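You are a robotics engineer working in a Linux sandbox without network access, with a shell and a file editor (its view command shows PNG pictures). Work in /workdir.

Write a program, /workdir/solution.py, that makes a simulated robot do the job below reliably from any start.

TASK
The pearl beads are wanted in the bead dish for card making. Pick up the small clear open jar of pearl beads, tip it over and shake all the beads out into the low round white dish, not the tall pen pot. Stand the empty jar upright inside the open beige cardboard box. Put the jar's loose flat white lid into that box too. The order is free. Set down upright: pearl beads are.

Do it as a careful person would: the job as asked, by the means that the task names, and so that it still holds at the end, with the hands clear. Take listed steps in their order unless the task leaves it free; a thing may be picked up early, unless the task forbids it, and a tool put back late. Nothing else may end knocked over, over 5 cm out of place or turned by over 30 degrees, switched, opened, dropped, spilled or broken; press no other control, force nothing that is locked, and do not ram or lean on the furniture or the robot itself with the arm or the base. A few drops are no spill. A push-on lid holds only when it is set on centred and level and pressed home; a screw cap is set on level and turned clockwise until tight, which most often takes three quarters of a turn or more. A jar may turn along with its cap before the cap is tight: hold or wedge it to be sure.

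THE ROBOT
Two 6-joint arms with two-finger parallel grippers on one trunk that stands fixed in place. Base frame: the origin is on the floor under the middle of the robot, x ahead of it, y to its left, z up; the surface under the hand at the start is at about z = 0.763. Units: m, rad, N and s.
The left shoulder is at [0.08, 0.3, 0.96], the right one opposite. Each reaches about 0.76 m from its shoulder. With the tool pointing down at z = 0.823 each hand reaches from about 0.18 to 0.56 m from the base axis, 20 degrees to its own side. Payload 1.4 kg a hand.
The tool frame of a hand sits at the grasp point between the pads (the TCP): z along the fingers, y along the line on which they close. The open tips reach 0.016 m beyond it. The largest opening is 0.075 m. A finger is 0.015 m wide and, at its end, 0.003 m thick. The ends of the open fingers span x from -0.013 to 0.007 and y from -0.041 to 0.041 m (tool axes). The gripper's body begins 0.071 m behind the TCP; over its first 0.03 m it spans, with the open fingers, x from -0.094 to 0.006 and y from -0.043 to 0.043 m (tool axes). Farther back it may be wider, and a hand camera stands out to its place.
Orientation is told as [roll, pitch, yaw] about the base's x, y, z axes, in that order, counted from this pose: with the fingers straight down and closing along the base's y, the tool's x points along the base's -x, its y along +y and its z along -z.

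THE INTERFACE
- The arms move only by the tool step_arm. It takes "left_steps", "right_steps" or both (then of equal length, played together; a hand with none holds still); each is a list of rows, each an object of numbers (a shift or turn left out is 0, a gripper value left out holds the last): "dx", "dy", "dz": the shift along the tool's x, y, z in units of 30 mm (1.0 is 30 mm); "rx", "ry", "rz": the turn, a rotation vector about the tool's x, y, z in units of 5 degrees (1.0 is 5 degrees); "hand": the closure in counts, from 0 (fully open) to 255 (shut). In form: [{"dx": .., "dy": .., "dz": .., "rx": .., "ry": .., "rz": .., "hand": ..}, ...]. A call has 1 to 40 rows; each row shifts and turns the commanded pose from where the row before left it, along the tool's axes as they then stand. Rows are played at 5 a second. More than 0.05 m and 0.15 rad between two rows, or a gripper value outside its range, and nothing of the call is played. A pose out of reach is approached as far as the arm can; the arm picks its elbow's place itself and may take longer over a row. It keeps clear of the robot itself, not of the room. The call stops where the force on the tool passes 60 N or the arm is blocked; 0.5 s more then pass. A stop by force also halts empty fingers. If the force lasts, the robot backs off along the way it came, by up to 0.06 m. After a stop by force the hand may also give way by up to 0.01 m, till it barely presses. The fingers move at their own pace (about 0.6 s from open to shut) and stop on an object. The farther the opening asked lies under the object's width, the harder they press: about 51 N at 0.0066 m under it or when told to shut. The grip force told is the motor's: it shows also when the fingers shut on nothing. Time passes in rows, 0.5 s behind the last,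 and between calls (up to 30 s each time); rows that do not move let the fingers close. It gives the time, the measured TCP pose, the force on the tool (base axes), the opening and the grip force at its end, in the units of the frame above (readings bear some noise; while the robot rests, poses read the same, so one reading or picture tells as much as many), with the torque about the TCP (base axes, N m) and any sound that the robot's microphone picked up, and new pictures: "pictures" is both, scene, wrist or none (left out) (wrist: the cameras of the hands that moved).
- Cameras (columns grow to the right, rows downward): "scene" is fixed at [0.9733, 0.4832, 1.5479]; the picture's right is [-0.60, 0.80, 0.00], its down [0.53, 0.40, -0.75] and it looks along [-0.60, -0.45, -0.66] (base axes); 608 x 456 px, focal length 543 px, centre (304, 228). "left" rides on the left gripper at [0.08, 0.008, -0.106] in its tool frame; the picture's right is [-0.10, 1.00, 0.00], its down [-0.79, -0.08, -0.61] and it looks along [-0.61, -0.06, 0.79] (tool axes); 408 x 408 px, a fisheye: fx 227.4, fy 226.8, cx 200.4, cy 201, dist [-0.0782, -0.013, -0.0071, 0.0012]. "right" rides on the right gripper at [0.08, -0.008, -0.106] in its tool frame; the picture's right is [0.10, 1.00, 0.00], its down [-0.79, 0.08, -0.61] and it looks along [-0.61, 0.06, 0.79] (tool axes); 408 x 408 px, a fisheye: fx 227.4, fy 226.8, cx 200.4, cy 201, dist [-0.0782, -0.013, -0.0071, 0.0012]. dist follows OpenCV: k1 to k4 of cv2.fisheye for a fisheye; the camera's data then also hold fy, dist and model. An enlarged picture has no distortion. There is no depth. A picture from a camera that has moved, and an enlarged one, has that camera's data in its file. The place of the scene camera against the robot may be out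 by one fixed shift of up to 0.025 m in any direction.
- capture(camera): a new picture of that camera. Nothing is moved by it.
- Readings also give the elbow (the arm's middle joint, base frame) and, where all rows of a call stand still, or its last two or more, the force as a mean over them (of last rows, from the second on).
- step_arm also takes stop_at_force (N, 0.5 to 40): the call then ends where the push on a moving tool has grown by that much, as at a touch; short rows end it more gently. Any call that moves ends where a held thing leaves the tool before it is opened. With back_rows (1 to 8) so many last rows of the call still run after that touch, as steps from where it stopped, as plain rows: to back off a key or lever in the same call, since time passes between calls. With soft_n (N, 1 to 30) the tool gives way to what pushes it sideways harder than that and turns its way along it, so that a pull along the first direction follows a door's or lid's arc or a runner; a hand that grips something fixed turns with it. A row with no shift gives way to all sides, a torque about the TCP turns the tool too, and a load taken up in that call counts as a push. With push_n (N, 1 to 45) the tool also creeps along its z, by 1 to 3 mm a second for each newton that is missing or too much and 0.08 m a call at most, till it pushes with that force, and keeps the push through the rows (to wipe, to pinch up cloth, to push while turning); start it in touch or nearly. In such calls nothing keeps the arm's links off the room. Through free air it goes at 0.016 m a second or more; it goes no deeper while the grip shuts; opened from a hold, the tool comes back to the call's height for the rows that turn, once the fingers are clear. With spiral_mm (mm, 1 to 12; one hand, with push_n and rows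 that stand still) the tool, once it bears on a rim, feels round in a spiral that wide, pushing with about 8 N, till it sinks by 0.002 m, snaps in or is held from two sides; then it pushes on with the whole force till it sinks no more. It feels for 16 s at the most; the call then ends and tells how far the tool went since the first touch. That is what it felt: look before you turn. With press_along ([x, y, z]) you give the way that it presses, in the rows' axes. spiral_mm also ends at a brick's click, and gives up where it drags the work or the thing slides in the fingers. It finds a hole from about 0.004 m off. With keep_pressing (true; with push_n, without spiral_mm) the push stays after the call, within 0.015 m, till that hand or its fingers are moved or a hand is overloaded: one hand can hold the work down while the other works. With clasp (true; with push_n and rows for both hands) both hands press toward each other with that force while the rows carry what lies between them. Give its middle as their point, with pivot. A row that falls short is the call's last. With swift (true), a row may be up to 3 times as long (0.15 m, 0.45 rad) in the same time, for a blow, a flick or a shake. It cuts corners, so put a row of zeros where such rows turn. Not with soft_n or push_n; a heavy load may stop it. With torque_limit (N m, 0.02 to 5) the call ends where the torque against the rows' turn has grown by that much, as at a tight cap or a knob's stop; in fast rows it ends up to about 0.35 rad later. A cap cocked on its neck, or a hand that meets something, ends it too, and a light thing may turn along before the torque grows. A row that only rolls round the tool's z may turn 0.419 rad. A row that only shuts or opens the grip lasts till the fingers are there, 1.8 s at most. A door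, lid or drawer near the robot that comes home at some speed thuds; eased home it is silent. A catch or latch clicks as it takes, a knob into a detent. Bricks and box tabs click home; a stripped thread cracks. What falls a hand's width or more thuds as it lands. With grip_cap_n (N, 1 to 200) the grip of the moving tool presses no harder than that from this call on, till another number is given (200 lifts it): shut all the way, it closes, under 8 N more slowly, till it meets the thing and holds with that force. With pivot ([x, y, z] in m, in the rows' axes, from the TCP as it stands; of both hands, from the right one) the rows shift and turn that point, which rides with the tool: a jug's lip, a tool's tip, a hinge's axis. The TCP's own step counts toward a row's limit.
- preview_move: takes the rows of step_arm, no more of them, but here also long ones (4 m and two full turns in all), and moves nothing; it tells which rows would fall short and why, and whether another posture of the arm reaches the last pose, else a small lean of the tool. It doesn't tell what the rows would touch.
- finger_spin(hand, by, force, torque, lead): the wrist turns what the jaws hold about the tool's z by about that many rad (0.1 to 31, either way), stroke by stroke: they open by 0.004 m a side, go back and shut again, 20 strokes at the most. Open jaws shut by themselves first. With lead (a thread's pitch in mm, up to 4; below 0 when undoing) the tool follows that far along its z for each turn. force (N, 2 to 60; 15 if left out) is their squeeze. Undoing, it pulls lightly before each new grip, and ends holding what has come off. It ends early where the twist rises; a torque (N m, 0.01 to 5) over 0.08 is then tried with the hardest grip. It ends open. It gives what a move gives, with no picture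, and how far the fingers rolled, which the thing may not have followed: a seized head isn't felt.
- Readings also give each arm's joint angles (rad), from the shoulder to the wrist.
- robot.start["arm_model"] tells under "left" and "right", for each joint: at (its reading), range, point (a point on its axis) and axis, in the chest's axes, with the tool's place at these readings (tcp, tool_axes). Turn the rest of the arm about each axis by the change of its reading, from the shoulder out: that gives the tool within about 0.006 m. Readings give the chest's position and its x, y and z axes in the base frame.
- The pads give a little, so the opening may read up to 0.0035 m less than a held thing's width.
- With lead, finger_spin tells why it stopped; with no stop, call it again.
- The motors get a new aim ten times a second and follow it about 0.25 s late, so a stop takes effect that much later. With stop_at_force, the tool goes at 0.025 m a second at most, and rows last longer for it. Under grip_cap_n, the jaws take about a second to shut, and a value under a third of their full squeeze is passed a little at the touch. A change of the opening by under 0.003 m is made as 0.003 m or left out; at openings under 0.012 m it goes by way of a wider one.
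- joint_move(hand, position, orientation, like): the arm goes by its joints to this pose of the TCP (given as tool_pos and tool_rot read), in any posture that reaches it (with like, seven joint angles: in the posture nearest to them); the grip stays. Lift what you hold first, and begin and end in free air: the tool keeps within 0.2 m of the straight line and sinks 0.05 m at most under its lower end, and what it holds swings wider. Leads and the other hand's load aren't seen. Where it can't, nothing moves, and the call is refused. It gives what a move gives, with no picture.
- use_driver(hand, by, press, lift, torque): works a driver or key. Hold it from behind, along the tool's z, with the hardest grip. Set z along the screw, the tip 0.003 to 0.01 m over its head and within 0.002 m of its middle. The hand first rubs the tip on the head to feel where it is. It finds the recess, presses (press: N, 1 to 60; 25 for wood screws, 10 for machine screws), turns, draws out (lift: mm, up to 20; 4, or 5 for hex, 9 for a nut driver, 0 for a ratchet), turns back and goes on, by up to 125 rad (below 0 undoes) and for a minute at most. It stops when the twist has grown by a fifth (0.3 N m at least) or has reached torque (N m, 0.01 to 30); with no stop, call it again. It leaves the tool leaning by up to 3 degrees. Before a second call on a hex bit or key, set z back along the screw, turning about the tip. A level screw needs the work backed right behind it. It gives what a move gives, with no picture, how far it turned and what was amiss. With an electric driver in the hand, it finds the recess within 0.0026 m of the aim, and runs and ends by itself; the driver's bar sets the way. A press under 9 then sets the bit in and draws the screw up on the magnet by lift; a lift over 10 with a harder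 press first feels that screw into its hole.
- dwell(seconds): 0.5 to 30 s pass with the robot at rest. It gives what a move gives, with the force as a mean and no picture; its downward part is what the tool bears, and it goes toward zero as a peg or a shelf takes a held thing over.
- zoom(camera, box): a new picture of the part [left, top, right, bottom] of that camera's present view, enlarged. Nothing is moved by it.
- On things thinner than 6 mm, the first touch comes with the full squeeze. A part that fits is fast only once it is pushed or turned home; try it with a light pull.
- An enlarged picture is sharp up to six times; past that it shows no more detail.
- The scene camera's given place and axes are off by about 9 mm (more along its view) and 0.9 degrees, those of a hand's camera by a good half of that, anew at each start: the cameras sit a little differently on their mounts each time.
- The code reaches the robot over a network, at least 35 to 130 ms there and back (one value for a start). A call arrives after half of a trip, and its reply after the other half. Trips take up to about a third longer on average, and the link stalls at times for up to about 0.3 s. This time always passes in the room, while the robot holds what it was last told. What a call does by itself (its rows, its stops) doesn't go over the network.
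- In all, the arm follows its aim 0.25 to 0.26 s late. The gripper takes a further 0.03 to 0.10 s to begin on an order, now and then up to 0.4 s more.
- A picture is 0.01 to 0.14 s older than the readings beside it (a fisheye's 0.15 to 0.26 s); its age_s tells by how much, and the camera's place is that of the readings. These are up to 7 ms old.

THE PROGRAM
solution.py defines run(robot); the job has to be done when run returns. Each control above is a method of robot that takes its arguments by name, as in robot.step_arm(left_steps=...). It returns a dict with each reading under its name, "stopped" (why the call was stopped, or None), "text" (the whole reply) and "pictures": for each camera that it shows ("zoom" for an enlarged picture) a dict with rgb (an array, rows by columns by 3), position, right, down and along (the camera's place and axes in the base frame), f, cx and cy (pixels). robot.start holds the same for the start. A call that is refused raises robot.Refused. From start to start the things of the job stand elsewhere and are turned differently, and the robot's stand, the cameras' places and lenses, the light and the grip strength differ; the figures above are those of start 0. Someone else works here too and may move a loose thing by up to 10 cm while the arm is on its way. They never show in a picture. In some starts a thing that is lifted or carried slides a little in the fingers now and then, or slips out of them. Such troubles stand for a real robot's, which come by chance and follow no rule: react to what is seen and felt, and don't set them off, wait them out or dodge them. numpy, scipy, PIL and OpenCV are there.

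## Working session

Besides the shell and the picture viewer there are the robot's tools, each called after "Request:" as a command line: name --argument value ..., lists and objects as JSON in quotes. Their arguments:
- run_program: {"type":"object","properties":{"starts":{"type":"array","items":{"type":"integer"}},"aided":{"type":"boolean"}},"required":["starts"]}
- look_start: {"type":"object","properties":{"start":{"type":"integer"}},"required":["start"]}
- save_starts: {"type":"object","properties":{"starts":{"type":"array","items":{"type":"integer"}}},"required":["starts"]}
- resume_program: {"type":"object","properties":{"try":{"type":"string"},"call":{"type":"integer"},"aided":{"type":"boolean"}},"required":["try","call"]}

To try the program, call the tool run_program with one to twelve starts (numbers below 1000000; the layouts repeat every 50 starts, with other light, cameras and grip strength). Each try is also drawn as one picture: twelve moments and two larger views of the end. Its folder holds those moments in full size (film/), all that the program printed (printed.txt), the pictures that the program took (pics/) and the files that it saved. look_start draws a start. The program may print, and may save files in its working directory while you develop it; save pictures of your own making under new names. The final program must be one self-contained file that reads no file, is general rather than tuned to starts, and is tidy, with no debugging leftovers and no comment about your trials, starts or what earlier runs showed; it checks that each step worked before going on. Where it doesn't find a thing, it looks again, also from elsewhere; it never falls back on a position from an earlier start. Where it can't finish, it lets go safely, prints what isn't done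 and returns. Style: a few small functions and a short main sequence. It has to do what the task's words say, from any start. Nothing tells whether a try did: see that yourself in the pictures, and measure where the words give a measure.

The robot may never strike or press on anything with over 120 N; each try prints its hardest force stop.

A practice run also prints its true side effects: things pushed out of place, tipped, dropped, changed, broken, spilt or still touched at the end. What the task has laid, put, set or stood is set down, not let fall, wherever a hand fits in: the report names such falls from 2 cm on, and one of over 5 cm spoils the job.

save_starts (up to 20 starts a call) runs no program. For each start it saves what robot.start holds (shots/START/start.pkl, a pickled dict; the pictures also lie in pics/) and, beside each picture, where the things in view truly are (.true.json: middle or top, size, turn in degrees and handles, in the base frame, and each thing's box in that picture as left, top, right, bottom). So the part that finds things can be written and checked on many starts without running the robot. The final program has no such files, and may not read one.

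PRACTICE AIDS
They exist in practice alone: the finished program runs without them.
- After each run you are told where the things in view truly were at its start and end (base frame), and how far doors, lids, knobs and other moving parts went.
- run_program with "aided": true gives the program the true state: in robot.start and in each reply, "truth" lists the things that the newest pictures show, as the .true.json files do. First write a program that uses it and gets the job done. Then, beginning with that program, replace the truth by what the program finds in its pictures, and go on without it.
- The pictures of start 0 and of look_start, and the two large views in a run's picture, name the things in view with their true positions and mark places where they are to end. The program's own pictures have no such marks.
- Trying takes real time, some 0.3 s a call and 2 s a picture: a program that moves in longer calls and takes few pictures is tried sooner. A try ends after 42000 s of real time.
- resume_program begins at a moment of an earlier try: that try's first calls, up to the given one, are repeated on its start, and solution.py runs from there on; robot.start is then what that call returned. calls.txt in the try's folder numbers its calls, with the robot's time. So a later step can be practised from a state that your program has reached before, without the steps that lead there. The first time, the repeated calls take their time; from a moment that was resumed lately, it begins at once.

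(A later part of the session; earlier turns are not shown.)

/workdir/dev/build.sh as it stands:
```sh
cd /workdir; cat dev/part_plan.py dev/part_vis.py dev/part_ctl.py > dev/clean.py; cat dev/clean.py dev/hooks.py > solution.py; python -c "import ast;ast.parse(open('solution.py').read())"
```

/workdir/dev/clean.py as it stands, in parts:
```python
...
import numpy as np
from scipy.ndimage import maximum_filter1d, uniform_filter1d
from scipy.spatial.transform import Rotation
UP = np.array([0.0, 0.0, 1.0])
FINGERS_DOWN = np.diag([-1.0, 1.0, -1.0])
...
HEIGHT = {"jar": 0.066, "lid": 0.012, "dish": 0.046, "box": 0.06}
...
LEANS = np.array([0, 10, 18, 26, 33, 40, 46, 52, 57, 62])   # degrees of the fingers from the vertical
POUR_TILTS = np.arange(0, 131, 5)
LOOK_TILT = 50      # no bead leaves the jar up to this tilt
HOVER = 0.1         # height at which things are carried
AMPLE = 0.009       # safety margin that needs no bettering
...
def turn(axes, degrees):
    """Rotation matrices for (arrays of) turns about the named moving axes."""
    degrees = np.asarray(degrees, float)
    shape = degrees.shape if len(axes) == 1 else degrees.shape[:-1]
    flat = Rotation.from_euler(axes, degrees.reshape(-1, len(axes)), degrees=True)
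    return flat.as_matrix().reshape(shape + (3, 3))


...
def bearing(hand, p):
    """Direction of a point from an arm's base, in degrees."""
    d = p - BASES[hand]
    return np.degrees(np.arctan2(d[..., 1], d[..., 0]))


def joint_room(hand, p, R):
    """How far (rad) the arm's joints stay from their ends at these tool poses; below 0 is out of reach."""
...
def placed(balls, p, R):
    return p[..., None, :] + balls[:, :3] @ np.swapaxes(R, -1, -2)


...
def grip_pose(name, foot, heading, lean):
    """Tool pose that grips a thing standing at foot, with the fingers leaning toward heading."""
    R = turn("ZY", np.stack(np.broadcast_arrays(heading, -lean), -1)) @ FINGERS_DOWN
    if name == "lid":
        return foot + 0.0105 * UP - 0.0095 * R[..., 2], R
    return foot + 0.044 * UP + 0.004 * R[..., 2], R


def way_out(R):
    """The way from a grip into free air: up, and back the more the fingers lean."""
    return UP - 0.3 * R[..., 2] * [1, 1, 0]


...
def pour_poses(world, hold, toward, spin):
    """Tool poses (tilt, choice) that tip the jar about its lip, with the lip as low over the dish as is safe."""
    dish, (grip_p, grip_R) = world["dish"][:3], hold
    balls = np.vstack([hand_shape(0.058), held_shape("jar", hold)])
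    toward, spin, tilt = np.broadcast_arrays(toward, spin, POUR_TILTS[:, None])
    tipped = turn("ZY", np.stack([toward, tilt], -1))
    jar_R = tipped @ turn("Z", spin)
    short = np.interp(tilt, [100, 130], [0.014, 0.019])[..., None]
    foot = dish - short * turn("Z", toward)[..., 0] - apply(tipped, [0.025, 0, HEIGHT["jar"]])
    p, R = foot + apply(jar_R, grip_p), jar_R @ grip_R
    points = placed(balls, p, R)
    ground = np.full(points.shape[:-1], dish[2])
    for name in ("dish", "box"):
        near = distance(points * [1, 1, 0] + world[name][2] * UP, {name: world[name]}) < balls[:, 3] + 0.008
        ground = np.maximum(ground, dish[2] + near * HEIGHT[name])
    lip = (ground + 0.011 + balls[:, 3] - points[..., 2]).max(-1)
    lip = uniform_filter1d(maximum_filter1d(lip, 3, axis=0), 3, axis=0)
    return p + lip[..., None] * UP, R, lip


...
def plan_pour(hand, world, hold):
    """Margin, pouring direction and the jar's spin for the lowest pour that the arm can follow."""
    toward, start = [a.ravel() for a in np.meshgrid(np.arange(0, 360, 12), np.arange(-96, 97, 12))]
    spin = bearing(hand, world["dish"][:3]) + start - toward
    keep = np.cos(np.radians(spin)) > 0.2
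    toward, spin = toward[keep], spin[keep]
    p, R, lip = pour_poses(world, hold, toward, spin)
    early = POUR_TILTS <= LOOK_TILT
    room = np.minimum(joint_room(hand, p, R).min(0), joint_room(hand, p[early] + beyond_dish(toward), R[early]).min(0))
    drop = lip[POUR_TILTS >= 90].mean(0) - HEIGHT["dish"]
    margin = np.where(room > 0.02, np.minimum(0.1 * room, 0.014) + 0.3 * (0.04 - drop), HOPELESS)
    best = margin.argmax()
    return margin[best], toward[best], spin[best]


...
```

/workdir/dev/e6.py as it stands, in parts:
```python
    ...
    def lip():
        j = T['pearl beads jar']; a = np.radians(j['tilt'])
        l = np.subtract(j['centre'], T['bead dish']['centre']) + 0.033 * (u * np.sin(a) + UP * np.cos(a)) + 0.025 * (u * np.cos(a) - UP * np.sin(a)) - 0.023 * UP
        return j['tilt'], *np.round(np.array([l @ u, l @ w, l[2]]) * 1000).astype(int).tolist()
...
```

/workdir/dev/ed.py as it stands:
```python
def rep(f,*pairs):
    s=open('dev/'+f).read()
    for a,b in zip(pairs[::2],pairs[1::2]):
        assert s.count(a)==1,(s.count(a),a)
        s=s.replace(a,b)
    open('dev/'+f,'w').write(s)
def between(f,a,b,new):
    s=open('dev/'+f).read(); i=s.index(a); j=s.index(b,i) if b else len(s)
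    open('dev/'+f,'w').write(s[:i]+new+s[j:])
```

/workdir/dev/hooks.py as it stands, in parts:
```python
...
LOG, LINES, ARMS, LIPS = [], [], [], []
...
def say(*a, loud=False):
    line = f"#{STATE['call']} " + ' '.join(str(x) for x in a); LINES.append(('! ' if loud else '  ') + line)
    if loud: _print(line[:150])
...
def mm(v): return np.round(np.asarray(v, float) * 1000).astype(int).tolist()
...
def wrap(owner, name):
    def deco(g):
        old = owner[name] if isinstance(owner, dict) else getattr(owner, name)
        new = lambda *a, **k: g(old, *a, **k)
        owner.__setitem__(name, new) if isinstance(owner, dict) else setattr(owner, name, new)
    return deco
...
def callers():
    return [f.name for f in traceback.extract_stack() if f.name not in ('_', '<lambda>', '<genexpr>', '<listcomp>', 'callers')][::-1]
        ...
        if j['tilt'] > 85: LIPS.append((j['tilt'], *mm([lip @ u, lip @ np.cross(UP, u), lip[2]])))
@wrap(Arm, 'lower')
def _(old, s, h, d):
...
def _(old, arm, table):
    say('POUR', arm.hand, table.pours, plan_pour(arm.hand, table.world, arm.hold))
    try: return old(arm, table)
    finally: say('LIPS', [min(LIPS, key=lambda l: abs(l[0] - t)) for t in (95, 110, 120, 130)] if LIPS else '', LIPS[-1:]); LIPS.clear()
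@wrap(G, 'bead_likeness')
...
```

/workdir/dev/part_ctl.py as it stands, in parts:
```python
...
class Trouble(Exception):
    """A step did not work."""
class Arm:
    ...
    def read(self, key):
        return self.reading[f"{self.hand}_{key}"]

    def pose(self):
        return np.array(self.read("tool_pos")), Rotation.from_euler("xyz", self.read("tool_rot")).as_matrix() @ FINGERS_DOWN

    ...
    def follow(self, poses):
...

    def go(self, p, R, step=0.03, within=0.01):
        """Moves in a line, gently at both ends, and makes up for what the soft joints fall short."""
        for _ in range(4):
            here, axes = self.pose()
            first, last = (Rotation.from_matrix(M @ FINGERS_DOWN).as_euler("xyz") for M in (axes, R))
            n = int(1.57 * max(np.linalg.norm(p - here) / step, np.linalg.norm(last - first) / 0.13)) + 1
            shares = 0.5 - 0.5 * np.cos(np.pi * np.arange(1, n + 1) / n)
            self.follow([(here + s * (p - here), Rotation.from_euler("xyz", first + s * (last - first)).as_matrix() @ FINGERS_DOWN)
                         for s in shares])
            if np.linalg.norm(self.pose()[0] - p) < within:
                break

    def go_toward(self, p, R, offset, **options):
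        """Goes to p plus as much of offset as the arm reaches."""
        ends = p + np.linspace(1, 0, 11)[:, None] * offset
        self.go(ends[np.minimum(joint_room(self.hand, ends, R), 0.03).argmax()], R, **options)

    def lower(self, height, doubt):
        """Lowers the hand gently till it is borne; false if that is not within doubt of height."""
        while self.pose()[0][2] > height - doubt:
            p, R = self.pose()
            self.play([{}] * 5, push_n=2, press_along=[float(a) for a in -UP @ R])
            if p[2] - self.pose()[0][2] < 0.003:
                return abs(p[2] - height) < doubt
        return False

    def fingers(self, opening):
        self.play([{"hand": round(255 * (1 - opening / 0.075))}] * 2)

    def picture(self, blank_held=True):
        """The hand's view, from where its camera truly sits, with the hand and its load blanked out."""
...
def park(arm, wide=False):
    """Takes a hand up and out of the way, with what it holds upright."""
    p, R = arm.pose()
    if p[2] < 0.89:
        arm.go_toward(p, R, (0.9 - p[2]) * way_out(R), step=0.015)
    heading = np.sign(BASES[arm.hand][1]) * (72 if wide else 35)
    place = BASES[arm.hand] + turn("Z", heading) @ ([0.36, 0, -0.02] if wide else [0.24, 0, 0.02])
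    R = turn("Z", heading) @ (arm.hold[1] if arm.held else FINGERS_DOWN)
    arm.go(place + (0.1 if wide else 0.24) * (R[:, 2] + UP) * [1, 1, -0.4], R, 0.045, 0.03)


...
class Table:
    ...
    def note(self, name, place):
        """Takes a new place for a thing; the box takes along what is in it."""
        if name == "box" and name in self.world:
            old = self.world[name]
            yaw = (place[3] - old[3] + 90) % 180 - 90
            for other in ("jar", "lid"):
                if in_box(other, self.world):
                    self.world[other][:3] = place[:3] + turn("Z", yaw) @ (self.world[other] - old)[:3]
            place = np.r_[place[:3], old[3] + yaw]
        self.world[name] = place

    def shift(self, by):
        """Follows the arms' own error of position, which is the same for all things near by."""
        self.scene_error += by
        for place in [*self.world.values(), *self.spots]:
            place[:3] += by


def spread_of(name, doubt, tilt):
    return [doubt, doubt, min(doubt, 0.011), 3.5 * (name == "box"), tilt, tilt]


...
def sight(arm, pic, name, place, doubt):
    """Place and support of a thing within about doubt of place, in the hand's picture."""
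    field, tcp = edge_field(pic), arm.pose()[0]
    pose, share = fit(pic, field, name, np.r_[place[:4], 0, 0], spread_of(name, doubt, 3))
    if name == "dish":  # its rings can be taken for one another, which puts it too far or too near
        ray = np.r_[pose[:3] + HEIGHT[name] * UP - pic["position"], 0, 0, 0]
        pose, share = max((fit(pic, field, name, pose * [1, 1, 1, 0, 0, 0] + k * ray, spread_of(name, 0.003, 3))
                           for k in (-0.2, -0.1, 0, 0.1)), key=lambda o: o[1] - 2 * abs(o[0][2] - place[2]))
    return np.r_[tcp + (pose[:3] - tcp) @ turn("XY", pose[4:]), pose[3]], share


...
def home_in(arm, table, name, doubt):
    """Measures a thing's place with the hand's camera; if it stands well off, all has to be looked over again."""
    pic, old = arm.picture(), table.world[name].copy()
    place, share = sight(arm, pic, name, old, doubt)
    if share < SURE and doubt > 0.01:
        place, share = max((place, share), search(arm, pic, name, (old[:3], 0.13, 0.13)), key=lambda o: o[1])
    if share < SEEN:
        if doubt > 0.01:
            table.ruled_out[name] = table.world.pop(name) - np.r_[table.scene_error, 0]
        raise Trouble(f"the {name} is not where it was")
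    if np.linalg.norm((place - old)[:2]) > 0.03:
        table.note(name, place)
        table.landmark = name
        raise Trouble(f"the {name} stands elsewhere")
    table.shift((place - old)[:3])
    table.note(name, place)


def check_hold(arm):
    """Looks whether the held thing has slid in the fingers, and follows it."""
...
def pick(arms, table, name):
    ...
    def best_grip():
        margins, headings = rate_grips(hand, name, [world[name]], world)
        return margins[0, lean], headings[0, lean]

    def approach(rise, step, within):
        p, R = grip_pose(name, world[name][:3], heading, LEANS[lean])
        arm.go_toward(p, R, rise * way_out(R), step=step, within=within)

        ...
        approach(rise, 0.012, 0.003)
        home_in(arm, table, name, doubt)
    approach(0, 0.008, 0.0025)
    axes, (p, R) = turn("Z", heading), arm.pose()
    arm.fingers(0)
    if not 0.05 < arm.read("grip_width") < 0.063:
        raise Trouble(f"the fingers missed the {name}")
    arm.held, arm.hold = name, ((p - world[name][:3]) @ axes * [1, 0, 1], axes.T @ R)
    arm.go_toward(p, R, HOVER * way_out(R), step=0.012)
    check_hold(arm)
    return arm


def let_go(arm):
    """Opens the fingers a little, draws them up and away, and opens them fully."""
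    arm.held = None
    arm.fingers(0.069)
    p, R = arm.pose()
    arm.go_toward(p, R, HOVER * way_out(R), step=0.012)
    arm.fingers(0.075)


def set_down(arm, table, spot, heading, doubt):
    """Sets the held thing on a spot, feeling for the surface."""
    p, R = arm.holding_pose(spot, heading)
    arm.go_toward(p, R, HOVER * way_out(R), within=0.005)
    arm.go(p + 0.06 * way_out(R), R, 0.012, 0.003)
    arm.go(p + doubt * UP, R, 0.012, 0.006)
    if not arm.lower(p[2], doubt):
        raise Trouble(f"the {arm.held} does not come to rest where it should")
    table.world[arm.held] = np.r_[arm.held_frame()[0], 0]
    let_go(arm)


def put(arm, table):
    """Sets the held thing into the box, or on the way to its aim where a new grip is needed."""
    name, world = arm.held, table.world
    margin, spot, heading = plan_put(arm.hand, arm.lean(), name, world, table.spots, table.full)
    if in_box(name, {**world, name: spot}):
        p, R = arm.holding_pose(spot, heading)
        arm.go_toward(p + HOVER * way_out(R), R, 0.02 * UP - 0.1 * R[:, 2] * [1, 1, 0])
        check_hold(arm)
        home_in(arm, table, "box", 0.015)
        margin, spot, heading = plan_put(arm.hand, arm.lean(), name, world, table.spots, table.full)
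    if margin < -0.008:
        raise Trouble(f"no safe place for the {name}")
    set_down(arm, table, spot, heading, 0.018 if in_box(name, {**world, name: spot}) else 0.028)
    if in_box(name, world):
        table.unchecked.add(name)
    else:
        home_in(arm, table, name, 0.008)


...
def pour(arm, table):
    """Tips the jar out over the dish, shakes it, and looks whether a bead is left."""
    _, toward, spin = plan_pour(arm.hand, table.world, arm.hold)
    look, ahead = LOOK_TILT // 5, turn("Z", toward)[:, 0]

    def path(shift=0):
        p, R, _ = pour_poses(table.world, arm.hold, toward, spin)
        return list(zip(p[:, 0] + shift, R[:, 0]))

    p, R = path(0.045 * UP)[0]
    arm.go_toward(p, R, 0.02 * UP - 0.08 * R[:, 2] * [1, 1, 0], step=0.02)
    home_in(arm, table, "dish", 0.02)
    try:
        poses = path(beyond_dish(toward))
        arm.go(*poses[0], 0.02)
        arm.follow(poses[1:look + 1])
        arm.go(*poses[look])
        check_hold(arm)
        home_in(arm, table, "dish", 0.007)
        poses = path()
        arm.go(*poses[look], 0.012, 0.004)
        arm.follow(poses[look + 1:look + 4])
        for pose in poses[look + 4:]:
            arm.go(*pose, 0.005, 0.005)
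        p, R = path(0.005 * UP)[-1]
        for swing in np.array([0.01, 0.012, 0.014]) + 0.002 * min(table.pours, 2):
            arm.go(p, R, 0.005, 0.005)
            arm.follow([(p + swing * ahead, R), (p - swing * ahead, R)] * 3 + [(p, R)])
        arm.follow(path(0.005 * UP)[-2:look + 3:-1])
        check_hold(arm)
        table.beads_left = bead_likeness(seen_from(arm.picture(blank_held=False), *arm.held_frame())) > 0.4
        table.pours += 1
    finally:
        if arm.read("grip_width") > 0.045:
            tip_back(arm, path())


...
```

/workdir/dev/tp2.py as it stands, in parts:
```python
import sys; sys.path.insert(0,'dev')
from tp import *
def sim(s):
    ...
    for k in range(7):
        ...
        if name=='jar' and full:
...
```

```bash
cd /workdir && cat > dev/tmp.py <<'E'
import sys; sys.path.insert(0,'dev')
from ed import *
rep('part_plan.py',
'''        return foot + 0.0105 * UP - 0.0095 * R[..., 2], R''',
'''        lowest_corner = R @ [0.007, 0, 0.016]
        return foot - 0.012 * R[..., 2] * [1, 1, 0] + (0.0035 - lowest_corner[..., 2:]) * UP, R''',
'short = np.interp(tilt, [100, 130], [0.014, 0.019])[..., None]','short = np.interp(tilt, [120, 130], [0.02, 0.016])[..., None]',
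'''{name: world[name]}) < balls[:, 3] + 0.008''','''{name: world[name]}) < balls[:, 3] + sway''',
'''    points = placed(balls, p, R)
    ground''','''    points, sway = placed(balls, p, R), np.interp(tilt, [120, 130], [0.008, 0.018])[..., None]
    ground''',
'''(ground + 0.011 + balls''','''(ground + 0.009 + balls''',
'lip = uniform_filter1d(maximum_filter1d(lip, 3, axis=0), 3, axis=0)','lip = np.maximum(lip, uniform_filter1d(lip, 3, axis=0))',
'import maximum_filter1d, uniform_filter1d','import uniform_filter1d',
'''    toward, start = [a.ravel() for a in np.meshgrid(np.arange(0, 360, 12), np.arange(-96, 97, 12))]
    spin = bearing(hand, world["dish"][:3]) + start - toward
    keep = np.cos(np.radians(spin)) > 0.2
    toward, spin = toward[keep], spin[keep]
''','''    aside, spin = [a.ravel() for a in np.meshgrid(np.arange(-104, 105, 8), np.arange(-60, 61, 5))]
    toward = bearing(hand, world["dish"][:3]) + aside - spin
''',
'drop = lip[POUR_TILTS >= 90].mean(0)','drop = lip[POUR_TILTS >= 105].mean(0)',
'np.minimum(0.1 * room, 0.014) + 0.3 * (0.04 - drop)','np.minimum(0.16 * room, 0.014) + 0.3 * (0.045 - drop)')
between('part_ctl.py','    def go(self','    def lower(self','''    def go(self, p, R, step=0.03, within=0.01):
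        """Moves in a line, gently at both ends, and makes up for what the soft joints fall short."""
        shortfalls = []
        while len(shortfalls) < 4:
            here, axes = self.pose()
            first, last = (Rotation.from_matrix(M @ FINGERS_DOWN).as_euler("xyz") for M in (axes, R))
            n = int(1.57 * max(np.linalg.norm(p - here) / step, np.linalg.norm(last - first) / 0.13)) + 1
            shares = 0.5 - 0.5 * np.cos(np.pi * np.arange(1, n + 1) / n)
            self.follow([(here + s * (p - here), Rotation.from_euler("xyz", first + s * (last - first)).as_matrix() @ FINGERS_DOWN)
                         for s in shares])
            shortfalls.append(p - self.pose()[0])
            if np.linalg.norm(shortfalls[-1]) < within:
                return
            if np.linalg.norm(sum(shortfalls[1:]) / FRICTION_PLAY) > 1:  # held up by something: ease off
                return self.follow([(self.pose()[0] - sum(shortfalls[1:]), R)])

    def go_near(self, p, R, **options):
        """Goes to p, or to the nearest place at that height that the arm reaches."""
        shifts = np.arange(-0.1, 0.101, 0.0025)
        ends = p + shifts[:, None] * turn("Z", bearing(self.hand, p))[:, 0]
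        self.go(ends[(np.minimum(joint_room(self.hand, ends, R), 0.015) - 0.2 * abs(shifts)).argmax()], R, **options)

''')
rep('part_plan.py','HOVER = 0.1 ','FRICTION_PLAY = np.array([0.015, 0.015, 0.06])  # how far friction alone can hold a hand back from its aim\nHOVER = 0.1 ')
rep('part_ctl.py',
'arm.go_toward(p, R, (0.9 - p[2]) * way_out(R), step=0.015)','arm.go_near(p + (0.9 - p[2]) * way_out(R), R, step=0.015)',
'''    return np.r_[tcp + (pose[:3] - tcp) @ turn("XY", pose[4:]), pose[3]], share''','''    return np.r_[tcp + (pose[:3] - tcp) @ turn("XY", pose[4:]), pose[3:]], share''',
'''"""Place and support of a thing within about doubt of place, in the hand's picture."""''','''"""Pose and support of a thing within about doubt of place, in the hand's picture. Its tilt is the hand's error."""''',
'''spread_of(name, 0.003, 3))
                           for k in (-0.2, -0.1, 0, 0.1)), key=lambda o: o[1] - 2 * abs(o[0][2] - place[2]))''',
'''spread_of(name, 0.003, 2.5))
                           for k in (-0.2, -0.1, 0, 0.1)), key=lambda o: o[1] - 2 * abs(o[0][2] - place[2]) - 6e-4 * o[0][4:] @ o[0][4:])''',
'''            place = np.r_[place[:3], old[3] + yaw]
        self.world[name] = place''','''            place = np.r_[place[:3], old[3] + yaw]
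        self.world[name] = place[:4].copy()''',
'''    if np.linalg.norm((place - old)[:2]) > 0.03:''','''    if np.linalg.norm(place[:2] - old[:2]) > 0.03:''',
'''    table.shift((place - old)[:3])
    table.note(name, place)
''','''    table.shift(place[:3] - old[:3])
    table.note(name, place)
    return turn("XY", place[4:])[:, 2]
''',
'''"""Measures a thing's place with the hand's camera; if it stands well off, all has to be looked over again."""''',
'''"""Measures a thing's place with the hand's camera, and returns the vertical as that camera sees it."""''',
'''    arm.go_toward(p, R, HOVER * way_out(R), step=0.012)
    arm.fingers(0.075)''','''    arm.go_near(p + HOVER * way_out(R), R, step=0.012)
    arm.fingers(0.075)''',
'arm.go_toward(p, R, HOVER * way_out(R), within=0.005)','arm.go_near(p + HOVER * way_out(R), R, within=0.005)',
'arm.go_toward(p + HOVER * way_out(R), R, 0.02 * UP - 0.1 * R[:, 2] * [1, 1, 0])','arm.go_near(p + HOVER * way_out(R) + 0.02 * UP - 0.1 * R[:, 2] * [1, 1, 0], R)',
'''    p, R = path(0.045 * UP)[0]
    arm.go_toward(p, R, 0.02 * UP - 0.08 * R[:, 2] * [1, 1, 0], step=0.02)''','''    p, R = path(0.065 * UP)[0]
    arm.go_near(p - 0.08 * R[:, 2] * [1, 1, 0], R, step=0.02)''',
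'p, R = path(0.005 * UP)[-1]','p, R = poses[-1]','arm.follow(path(0.005 * UP)[-2:look + 3:-1])','arm.follow(path(0.006 * UP)[-2:look + 3:-1])')
between('part_ctl.py','    def approach(rise','def let_go(','''    p, R = grip_pose(name, world[name][:3], best_grip()[1], LEANS[lean])
    arm.go_near(p + (HOVER + 0.01) * way_out(R), R, step=0.035)
    vertical = home_in(arm, table, name, 0.02)
    margin, heading = best_grip()
    if margin < -0.008:
        table.landmark = name
        raise Trouble(f"no safe grip on the {name}")
    axes = turn("Z", heading)
    levelling = axes @ turn("X", -np.degrees(vertical @ axes[:, 1])) @ axes.T
    grip, R = grip_pose(name, np.zeros(3), heading, LEANS[lean])
    arm.go_near(world[name][:3] + grip + HOVER * way_out(R), levelling @ R, step=0.02)
    for rise, doubt in ((0.017 + HEIGHT[name] / 2, 0.008), (0.006, 0.004)):
        arm.go(world[name][:3] + grip + rise * way_out(R), levelling @ R, 0.012, 0.003)
        home_in(arm, table, name, doubt)
    arm.go(world[name][:3] + grip, levelling @ R, 0.008, 0.002)
    p, R = arm.pose()
    if np.linalg.norm(world[name][:3] + grip - p) > 0.012:
        raise Trouble(f"the hand does not get to the {name}")
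    arm.fingers(0)
    if not 0.05 < arm.read("grip_width") < 0.063:
        raise Trouble(f"the fingers missed the {name}")
    arm.held, arm.hold = name, ((p - world[name][:3]) @ axes * [1, 0, 1], axes.T @ levelling.T @ R)
    arm.go_near(p + HOVER * way_out(R), R, step=0.012)
    check_hold(arm)
    return arm


''')
rep('hooks.py',"@wrap(Arm, 'lower')","""@wrap(Arm, 'go')
def _(old, s, p, R, step=0.03, within=0.01):
    old(s, p, R, step, within)
    if np.linalg.norm(s.pose()[0] - p) > within + 0.004: say('[unmet]', callers()[0], mm(s.pose()[0] - p), 'F', s.read('contact_force'))
@wrap(Arm, 'lower')""","for t in (95, 110, 120, 130)] if LIPS else '', LIPS[-1:])","for t in (100, 115, 130)] if LIPS else '')")
E
python dev/tmp.py; sed -i 's/slid\\\]/slid\\]\\|unmet\\]/; s/\\|plan_grip\\|=> pour//' dev/su.sh; bash dev/build.sh; grep -n go_toward dev/clean.py; python dev/tp2.py 39 30 32 38 20 36 | cut -c1-200
```

```text
39 | lid r26 20 box 20 | jar r52 17 tab 18 | jar l57 16 POUR 19 tw73.39051738740478 sp-25 lip[15 17 44] tab 18 | jar r0 20 box 20 11s
30 | lid r33 18 box 18 | jar l57 16 POUR 19 tw77.3000270406881 sp-25 lip[15 17 44] tab 18 | jar r26 18 box 18 4s
32 | lid r46 5 box 6 | jar l57 16 POUR 18 tw76.01503979535667 sp-30 lip[17 20 59] tab 8 | jar r33 7 box 8 5s
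38 | lid r26 18 box 18 | jar l57 16 POUR 19 tw-97.45069889360205 sp25 lip[15 17 44] tab 18 | jar r26 18 box 18 4s
20 | lid r26 19 box 20 | jar r57 16 POUR 19 tw152.8464836576149 sp-25 lip[15 17 44] box 13 4s
36 | lid r26 19 box 20 | jar l62 3 POUR 23 tw-89.1250163489018 sp10 lip[14 12 21] box 5 5s
```

Request:
run_program --starts '[89,80,76,3,4,6,8,9]' --aided true

```text
start 89: the program ran to its end; ended at 338 s after 209 calls; force stops 0; side effects: spilled 27 ml or g; something was spilt; picture: runs/017_start89/film.png
truly, at the start (base frame, m): pearl beads jar middle [0.674, -0.06, 0.787], turned 21.0 degrees; bead dish middle [0.579, 0.155, 0.777], turned -101.0 degrees; card box top [0.42, -0.217, 0.756], turned -169.0 degrees; jar lid middle [0.465, 0.064, 0.76], turned -96.0 degrees; card box middle [0.42, -0.217, 0.784], turned -169.0 degrees; press cover plate middle [0.75, -0.46, 0.797], turned to 0.0 degrees (shut 0.0, open 108.0); press bed middle [0.752, -0.459, 0.789], slid to 0.0 (shut 0.0, open 0.25); cover of the winter card middle [0.77, 0.211, 0.758], turned to -0.0 degrees (shut 0.0, open 170.0); paper sheet middle [0.735, 0.492, 0.756], its own corners [[0.729, 0.62, 0.755], [0.615, 0.538, 0.755], [0.741, 0.363, 0.758], [0.855, 0.445, 0.758]], 100% lying open; paper sheet middle [0.738, 0.496, 0.756], its own corners [[0.729, 0.624, 0.755], [0.618, 0.54, 0.755], [0.748, 0.368, 0.758], [0.859, 0.452, 0.758]], 100% lying open
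truly, at the end (base frame, m): pearl beads jar middle [0.426, -0.277, 0.791], turned 71.0 degrees; bead dish middle [0.557, 0.117, 0.777], turned -100.0 degrees; card box top [0.42, -0.217, 0.756], turned -169.0 degrees; jar lid middle [0.425, -0.188, 0.764], turned -110.0 degrees; card box middle [0.42, -0.217, 0.784], turned -169.0 degrees
truly, parts that move: press cover plate turns from 0 (shut) to 108 (open) degrees: 0 at the start, 0 to 0 on the way, 0 at the end; press bed slides from 0 (shut) to 250 (open) mm: 0 at the start, 0 to 0 on the way, 0 at the end; cover of the winter card turns from 0 (shut) to 170 (open) degrees: -0 at the start, -0 to -0 on the way, -0 at the end; press crank turns from 0 (shut) to 1800 (open) degrees: 0 at the start, 0 to 0 on the way, 0 at the end
#165 Trouble: the jar is not where it was

start 80: the program ran to its end; ended at 292 s after 200 calls; force stops 0; side effects: none; picture: runs/017_start80/film.png
truly, at the start (base frame, m): pearl beads jar middle [0.635, 0.069, 0.798], turned -54.0 degrees; bead dish middle [0.596, 0.189, 0.788], turned -101.0 degrees; card box top [0.6, -0.277, 0.766], turned -139.0 degrees; jar lid middle [0.498, 0.08, 0.771], turned -89.0 degrees; card box middle [0.6, -0.277, 0.795], turned -139.0 degrees; cover of the winter card middle [0.781, 0.266, 0.768], turned to -0.0 degrees (shut 0.0, open 170.0); paper sheet middle [0.708, 0.54, 0.766], its own corners [[0.685, 0.666, 0.765], [0.583, 0.57, 0.765], [0.732, 0.414, 0.768], [0.833, 0.51, 0.768]], 100% lying open; paper sheet middle [0.711, 0.545, 0.767], its own corners [[0.685, 0.67, 0.765], [0.586, 0.572, 0.765], [0.738, 0.419, 0.768], [0.837, 0.517, 0.768]], 100% lying open
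truly, at the end (base frame, m): pearl beads jar middle [0.638, -0.312, 0.802], turned -131.0 degrees; bead dish middle [0.604, 0.232, 0.788], turned -104.0 degrees; card box top [0.6, -0.277, 0.766], turned -139.0 degrees; jar lid middle [0.586, -0.248, 0.775], turned -79.0 degrees; card box middle [0.6, -0.277, 0.795], turned -139.0 degrees
truly, parts that move: cover of the winter card turns from 0 (shut) to 170 (open) degrees: -0 at the start, -0 to -0 on the way, -0 at the end; press cover plate turns from 0 (shut) to 108 (open) degrees: 0 at the start, 0 to 0 on the way, 0 at the end; press bed slides from 0 (shut) to 250 (open) mm: 0 at the start, 0 to 0 on the way, 0 at the end; press crank turns from 0 (shut) to 1800 (open) degrees: 0 at the start, 0 to 0 on the way, 0 at the end; press roller turns from 0 (shut) to 360 (open) degrees: -0 at the start, -0 to -0 on the way, -0 at the end; roller bearings slides from 0 (shut) to 3 (open) mm: -0 at the start, -0 to -0 on the way, -0 at the end

start 76: the program ran to its end; ended at 262 s after 174 calls; force stops 0; side effects: none; picture: runs/017_start76/film.png
truly, at the start (base frame, m): pearl beads jar middle [0.568, 0.025, 0.782], turned 91.0 degrees; bead dish middle [0.564, 0.35, 0.772], turned -90.0 degrees; card box top [0.681, -0.157, 0.75], turned -59.0 degrees; jar lid middle [0.499, 0.102, 0.755], turned -94.0 degrees; card box middle [0.681, -0.157, 0.779], turned -59.0 degrees; cover of the winter card middle [0.799, 0.261, 0.753], turned to -0.0 degrees (shut 0.0, open 170.0); press cover plate middle [0.806, -0.41, 0.791], turned to 0.0 degrees (shut 0.0, open 108.0); press bed middle [0.809, -0.409, 0.784], slid to 0.0 (shut 0.0, open 0.25)
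truly, at the end (base frame, m): pearl beads jar middle [0.627, -0.18, 0.786], turned 96.0 degrees; bead dish middle [0.564, 0.35, 0.772], turned -90.0 degrees; card box top [0.681, -0.157, 0.75], turned -59.0 degrees; jar lid middle [0.697, -0.173, 0.759], turned -125.0 degrees; card box middle [0.681, -0.157, 0.779], turned -59.0 degrees
truly, parts that move: cover of the winter card turns from 0 (shut) to 170 (open) degrees: -0 at the start, -0 to -0 on the way, -0 at the end; press cover plate turns from 0 (shut) to 108 (open) degrees: 0 at the start, 0 to 0 on the way, 0 at the end; press bed slides from 0 (shut) to 250 (open) mm: 0 at the start, 0 to 0 on the way, 0 at the end; press crank turns from 0 (shut) to 1800 (open) degrees: 0 at the start, 0 to 0 on the way, 0 at the end; press roller turns from 0 (shut) to 360 (open) degrees: -0 at the start, -0 to -0 on the way, -0 at the end; floating hinge of the press cover slides from 0 (shut) to 1 (open) mm: -0.3 at the start, -0.3 to -0.3 on the way, -0.3 at the end; roller bearings slides from 0 (shut) to 3 (open) mm: -0 at the start, -0 to -0 on the way, -0 at the end
#125 Trouble: the jar is not where it was

start 3: the program ran to its end; ended at 615 s after 355 calls; force stops 0; side effects: jar pearls tipped; spilled 25 ml or g; jar pearls was dropped, not set down; something was spilt; picture: runs/017_start3/film.png
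truly, at the start (base frame, m): pearl beads jar middle [0.606, 0.117, 0.791], turned -21.0 degrees; bead dish middle [0.486, 0.37, 0.781], turned 44.0 degrees; card box top [0.47, -0.202, 0.759], turned 109.0 degrees; jar lid middle [0.467, 0.109, 0.764], turned -93.0 degrees; card box middle [0.47, -0.202, 0.788], turned 109.0 degrees; cover of the winter card middle [0.764, 0.273, 0.761], turned to -0.0 degrees (shut 0.0, open 170.0); press cover plate middle [0.782, -0.398, 0.8], turned to 0.0 degrees (shut 0.0, open 108.0); press bed middle [0.784, -0.397, 0.792], slid to 0.0 (shut 0.0, open 0.25); paper sheet middle [0.712, 0.552, 0.759], its own corners [[0.698, 0.679, 0.758], [0.59, 0.591, 0.758], [0.726, 0.424, 0.761], [0.834, 0.512, 0.761]], 100% lying open; paper sheet middle [0.715, 0.556, 0.76], its own corners [[0.699, 0.683, 0.758], [0.592, 0.593, 0.758], [0.732, 0.428, 0.761], [0.838, 0.519, 0.761]], 100% lying open; craft mat middle [0.817, 0.29, 0.759], turned -93.0 degrees; gift tag middle [0.784, 0.115, 0.767], turned -127.0 degrees
truly, at the end (base frame, m): bead dish middle [0.486, 0.37, 0.781], turned 44.0 degrees; card box top [0.476, -0.2, 0.759], turned 109.0 degrees; jar lid middle [0.498, -0.208, 0.768], turned 162.0 degrees; card box middle [0.476, -0.2, 0.788], turned 109.0 degrees
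truly, parts that move: cover of the winter card turns from 0 (shut) to 170 (open) degrees: -0 at the start, -0 to -0 on the way, -0 at the end; press cover plate turns from 0 (shut) to 108 (open) degrees: 0 at the start, 0 to 0 on the way, 0 at the end; press bed slides from 0 (shut) to 250 (open) mm: 0 at the start, 0 to 0 on the way, 0 at the end; press crank turns from 0 (shut) to 1800 (open) degrees: 0 at the start, 0 to 0 on the way, 0 at the end; floating hinge of the press cover slides from 0 (shut) to 1 (open) mm: -0.3 at the start, -0.3 to -0.3 on the way, -0.3 at the end
#74 Trouble: the dish is not where it was
#85 Trouble: the right arm stopped: stopped in row 8 (left hand): the held thing left the tool; the commanded pose is now the measured one
#119 Trouble: the jar stands elsewhere
#135 Trouble: the jar stands elsewhere
#156 Trouble: the jar is not where it was
#173 Trouble: the jar is not where it was
#203 Trouble: the jar stands elsewhere
#219 Trouble: the jar stands elsewhere
#237 Trouble: the jar is not where it was
#275 Trouble: not found: jar
#298 Trouble: the jar is not where it was
#322 Trouble: the jar is not where it was
#346 Trouble: the jar is not where it was
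#354 Not done: emptying the jar into the dish
#354 Not done: standing the jar in the box

start 4: the program ran to its end; ended at 206 s after 132 calls; force stops 0; side effects: none; picture: runs/017_start4/film.png
truly, at the start (base frame, m): pearl beads jar middle [0.538, -0.034, 0.789], turned 158.0 degrees; bead dish middle [0.52, 0.182, 0.779], turned 83.0 degrees; card box top [0.45, -0.258, 0.757], turned -133.0 degrees; jar lid middle [0.425, 0.05, 0.762], turned -92.0 degrees; card box middle [0.45, -0.258, 0.786], turned -133.0 degrees; paper sheet middle [0.665, 0.496, 0.757], its own corners [[0.65, 0.623, 0.756], [0.542, 0.534, 0.756], [0.68, 0.368, 0.759], [0.788, 0.458, 0.759]], 100% lying open; cover of the winter card middle [0.72, 0.218, 0.759], turned to -0.0 degrees (shut 0.0, open 170.0); paper sheet middle [0.668, 0.5, 0.758], its own corners [[0.65, 0.627, 0.756], [0.544, 0.536, 0.756], [0.686, 0.373, 0.759], [0.792, 0.465, 0.759]], 100% lying open; press cover plate middle [0.747, -0.453, 0.798], turned to 0.0 degrees (shut 0.0, open 108.0); press bed middle [0.749, -0.452, 0.79], slid to 0.0 (shut 0.0, open 0.25); gift tag middle [0.776, 0.371, 0.768], turned -79.0 degrees; craft mat middle [0.773, 0.236, 0.757], turned -92.0 degrees; gift tag middle [0.742, 0.061, 0.765], turned -126.0 degrees
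truly, at the end (base frame, m): pearl beads jar middle [0.422, -0.232, 0.793], turned 149.0 degrees; bead dish middle [0.522, 0.186, 0.779], turned 82.0 degrees; card box top [0.45, -0.258, 0.757], turned -133.0 degrees; jar lid middle [0.482, -0.271, 0.766], turned -109.0 degrees; card box middle [0.45, -0.258, 0.786], turned -133.0 degrees
truly, parts that move: cover of the winter card turns from 0 (shut) to 170 (open) degrees: -0 at the start, -0 to -0 on the way, -0 at the end; press cover plate turns from 0 (shut) to 108 (open) degrees: 0 at the start, 0 to 0 on the way, 0 at the end; press bed slides from 0 (shut) to 250 (open) mm: 0 at the start, 0 to 0 on the way, 0 at the end; press crank turns from 0 (shut) to 1800 (open) degrees: 0 at the start, 0 to 0 on the way, 0 at the end; roller bearings slides from 0 (shut) to 3 (open) mm: -0 at the start, -0 to -0 on the way, -0 at the end; press roller turns from 0 (shut) to 360 (open) degrees: -0 at the start, -0 to -0 on the way, -0 at the end
#14 Trouble: the lid stands elsewhere

start 6: the program ran to its end; ended at 254 s after 161 calls; force stops 0; side effects: none; picture: runs/017_start6/film.png
truly, at the start (base frame, m): pearl beads jar middle [0.564, -0.017, 0.788], turned 20.0 degrees; bead dish middle [0.407, 0.153, 0.778], turned 151.0 degrees; card box top [0.616, -0.23, 0.756], turned 104.0 degrees; jar lid middle [0.43, 0.046, 0.761], turned -93.0 degrees; card box middle [0.616, -0.23, 0.785], turned 104.0 degrees; paper sheet middle [0.677, 0.487, 0.757], its own corners [[0.664, 0.615, 0.755], [0.555, 0.528, 0.755], [0.69, 0.36, 0.758], [0.799, 0.447, 0.758]], 100% lying open; paper sheet middle [0.68, 0.492, 0.757], its own corners [[0.664, 0.619, 0.755], [0.557, 0.529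, 0.755], [0.696, 0.364, 0.758], [0.803, 0.454, 0.758]], 100% lying open; cover of the winter card middle [0.727, 0.209, 0.758], turned to -0.0 degrees (shut 0.0, open 170.0); press cover plate middle [0.743, -0.462, 0.797], turned to 0.0 degrees (shut 0.0, open 108.0); press bed middle [0.745, -0.462, 0.789], slid to 0.0 (shut 0.0, open 0.25); gift tag middle [0.785, 0.361, 0.767], turned -80.0 degrees; craft mat middle [0.781, 0.226, 0.756], turned -93.0 degrees; gift tag middle [0.747, 0.051, 0.765], turned -127.0 degrees
truly, at the end (base frame, m): pearl beads jar middle [0.673, -0.215, 0.792], turned 6.0 degrees; bead dish middle [0.491, 0.138, 0.778], turned 151.0 degrees; card box top [0.608, -0.233, 0.756], turned 104.0 degrees; jar lid middle [0.6, -0.243, 0.765], turned 168.0 degrees; card box middle [0.608, -0.233, 0.785], turned 104.0 degrees
truly, parts that move: cover of the winter card turns from 0 (shut) to 170 (open) degrees: -0 at the start, -0 to -0 on the way, -0 at the end; press cover plate turns from 0 (shut) to 108 (open) degrees: 0 at the start, 0 to 0 on the way, 0 at the end; press bed slides from 0 (shut) to 250 (open) mm: 0 at the start, 0 to 0 on the way, 0 at the end; press crank turns from 0 (shut) to 1800 (open) degrees: 0 at the start, 0 to 0 on the way, 0 at the end; press roller turns from 0 (shut) to 360 (open) degrees: -0 at the start, -0 to -0 on the way, -0 at the end; floating hinge of the press cover slides from 0 (shut) to 1 (open) mm: -0.3 at the start, -0.3 to -0.3 on the way, -0.3 at the end; roller bearings slides from 0 (shut) to 3 (open) mm: -0 at the start, -0 to -0 on the way, -0 at the end

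start 8: the program ran to its end; ended at 297 s after 207 calls; force stops 0; side effects: none; picture: runs/017_start8/film.png
truly, at the start (base frame, m): pearl beads jar middle [0.599, 0.012, 0.787], turned -146.0 degrees; bead dish middle [0.474, 0.225, 0.777], turned 43.0 degrees; card box top [0.524, -0.228, 0.756], turned 79.0 degrees; jar lid middle [0.461, 0.049, 0.76], turned -94.0 degrees; card box middle [0.524, -0.228, 0.784], turned 79.0 degrees; paper sheet middle [0.711, 0.489, 0.756], its own corners [[0.699, 0.617, 0.754], [0.589, 0.53, 0.754], [0.723, 0.361, 0.757], [0.833, 0.448, 0.757]], 100% lying open; paper sheet middle [0.714, 0.493, 0.756], its own corners [[0.699, 0.621, 0.755], [0.591, 0.532, 0.755], [0.729, 0.366, 0.758], [0.837, 0.455, 0.758]], 100% lying open; cover of the winter card middle [0.759, 0.21, 0.758], turned to -0.0 degrees (shut 0.0, open 170.0); press cover plate middle [0.77, -0.461, 0.797], turned to 0.0 degrees (shut 0.0, open 108.0); press bed middle [0.773, -0.46, 0.789], slid to 0.0 (shut 0.0, open 0.25); craft mat middle [0.813, 0.227, 0.756], turned -94.0 degrees; gift tag middle [0.818, 0.362, 0.767], turned -80.0 degrees
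truly, at the end (base frame, m): pearl beads jar middle [0.466, -0.217, 0.791], turned 144.0 degrees; bead dish middle [0.472, 0.214, 0.777], turned 50.0 degrees; card box top [0.524, -0.228, 0.756], turned 79.0 degrees; jar lid middle [0.552, -0.225, 0.764], turned -80.0 degrees; card box middle [0.524, -0.228, 0.784], turned 79.0 degrees
truly, parts that move: cover of the winter card turns from 0 (shut) to 170 (open) degrees: -0 at the start, -0 to -0 on the way, -0 at the end; press cover plate turns from 0 (shut) to 108 (open) degrees: 0 at the start, 0 to 0 on the way, 0 at the end; press bed slides from 0 (shut) to 250 (open) mm: 0 at the start, 0 to 0 on the way, 0 at the end; press crank turns from 0 (shut) to 1800 (open) degrees: 0 at the start, 0 to 0 on the way, 0 at the end; press roller turns from 0 (shut) to 360 (open) degrees: -0 at the start, -0 to -0 on the way, -0 at the end; roller bearings slides from 0 (shut) to 3 (open) mm: -0 at the start, -0 to -0 on the way, -0 at the end

start 9: the program ran to its end; ended at 261 s after 170 calls; force stops 0; side effects: spilled 27 ml or g; something was spilt; picture: runs/017_start9/film.png
truly, at the start (base frame, m): pearl beads jar middle [0.614, 0.075, 0.795], turned 4.0 degrees; bead dish middle [0.482, 0.387, 0.785], turned 61.0 degrees; card box top [0.621, -0.114, 0.763], turned -92.0 degrees; jar lid middle [0.441, 0.153, 0.768], turned -88.0 degrees; card box middle [0.621, -0.114, 0.792], turned -92.0 degrees; cover of the winter card middle [0.721, 0.344, 0.765], turned to -0.0 degrees (shut 0.0, open 170.0); gift tag middle [0.756, 0.189, 0.772], turned -122.0 degrees; craft mat middle [0.773, 0.366, 0.763], turned -88.0 degrees; press cover plate middle [0.802, -0.322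, 0.804], turned to 0.0 degrees (shut 0.0, open 108.0); paper sheet middle [0.644, 0.617, 0.764], its own corners [[0.618, 0.743, 0.762], [0.518, 0.645, 0.762], [0.669, 0.491, 0.765], [0.769, 0.589, 0.765]], 100% lying open; press bed middle [0.804, -0.321, 0.796], slid to 0.0 (shut 0.0, open 0.25); paper sheet middle [0.646, 0.621, 0.764], its own corners [[0.618, 0.747, 0.762], [0.52, 0.647, 0.762], [0.675, 0.496, 0.765], [0.772, 0.596, 0.765]], 100% lying open; gift tag middle [0.764, 0.502, 0.774], turned -74.0 degrees
truly, at the end (base frame, m): pearl beads jar middle [0.673, -0.104, 0.799], turned 9.0 degrees; bead dish middle [0.492, 0.348, 0.785], turned 65.0 degrees; card box top [0.622, -0.114, 0.763], turned -92.0 degrees; jar lid middle [0.598, -0.096, 0.772], turned -117.0 degrees; card box middle [0.622, -0.114, 0.792], turned -92.0 degrees
truly, parts that move: cover of the winter card turns from 0 (shut) to 170 (open) degrees: -0 at the start, -0 to -0 on the way, -0 at the end; press cover plate turns from 0 (shut) to 108 (open) degrees: 0 at the start, 0 to 0 on the way, 0 at the end; press bed slides from 0 (shut) to 250 (open) mm: 0 at the start, 0 to 0 on the way, 0 at the end; press crank turns from 0 (shut) to 1800 (open) degrees: 0 at the start, 0 to 0 on the way, 0 at the end; floating hinge of the press cover slides from 0 (shut) to 1 (open) mm: -0.3 at the start, -0.3 to -0.3 on the way, -0.3 at the end; roller bearings slides from 0 (shut) to 3 (open) mm: -0 at the start, -0 to -0 on the way, -0 at the end; press roller turns from 0 (shut) to 360 (open) degrees: -0 at the start, -0 to -0 on the way, -0 at the end
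#14 Trouble: the lid stands elsewhere
```

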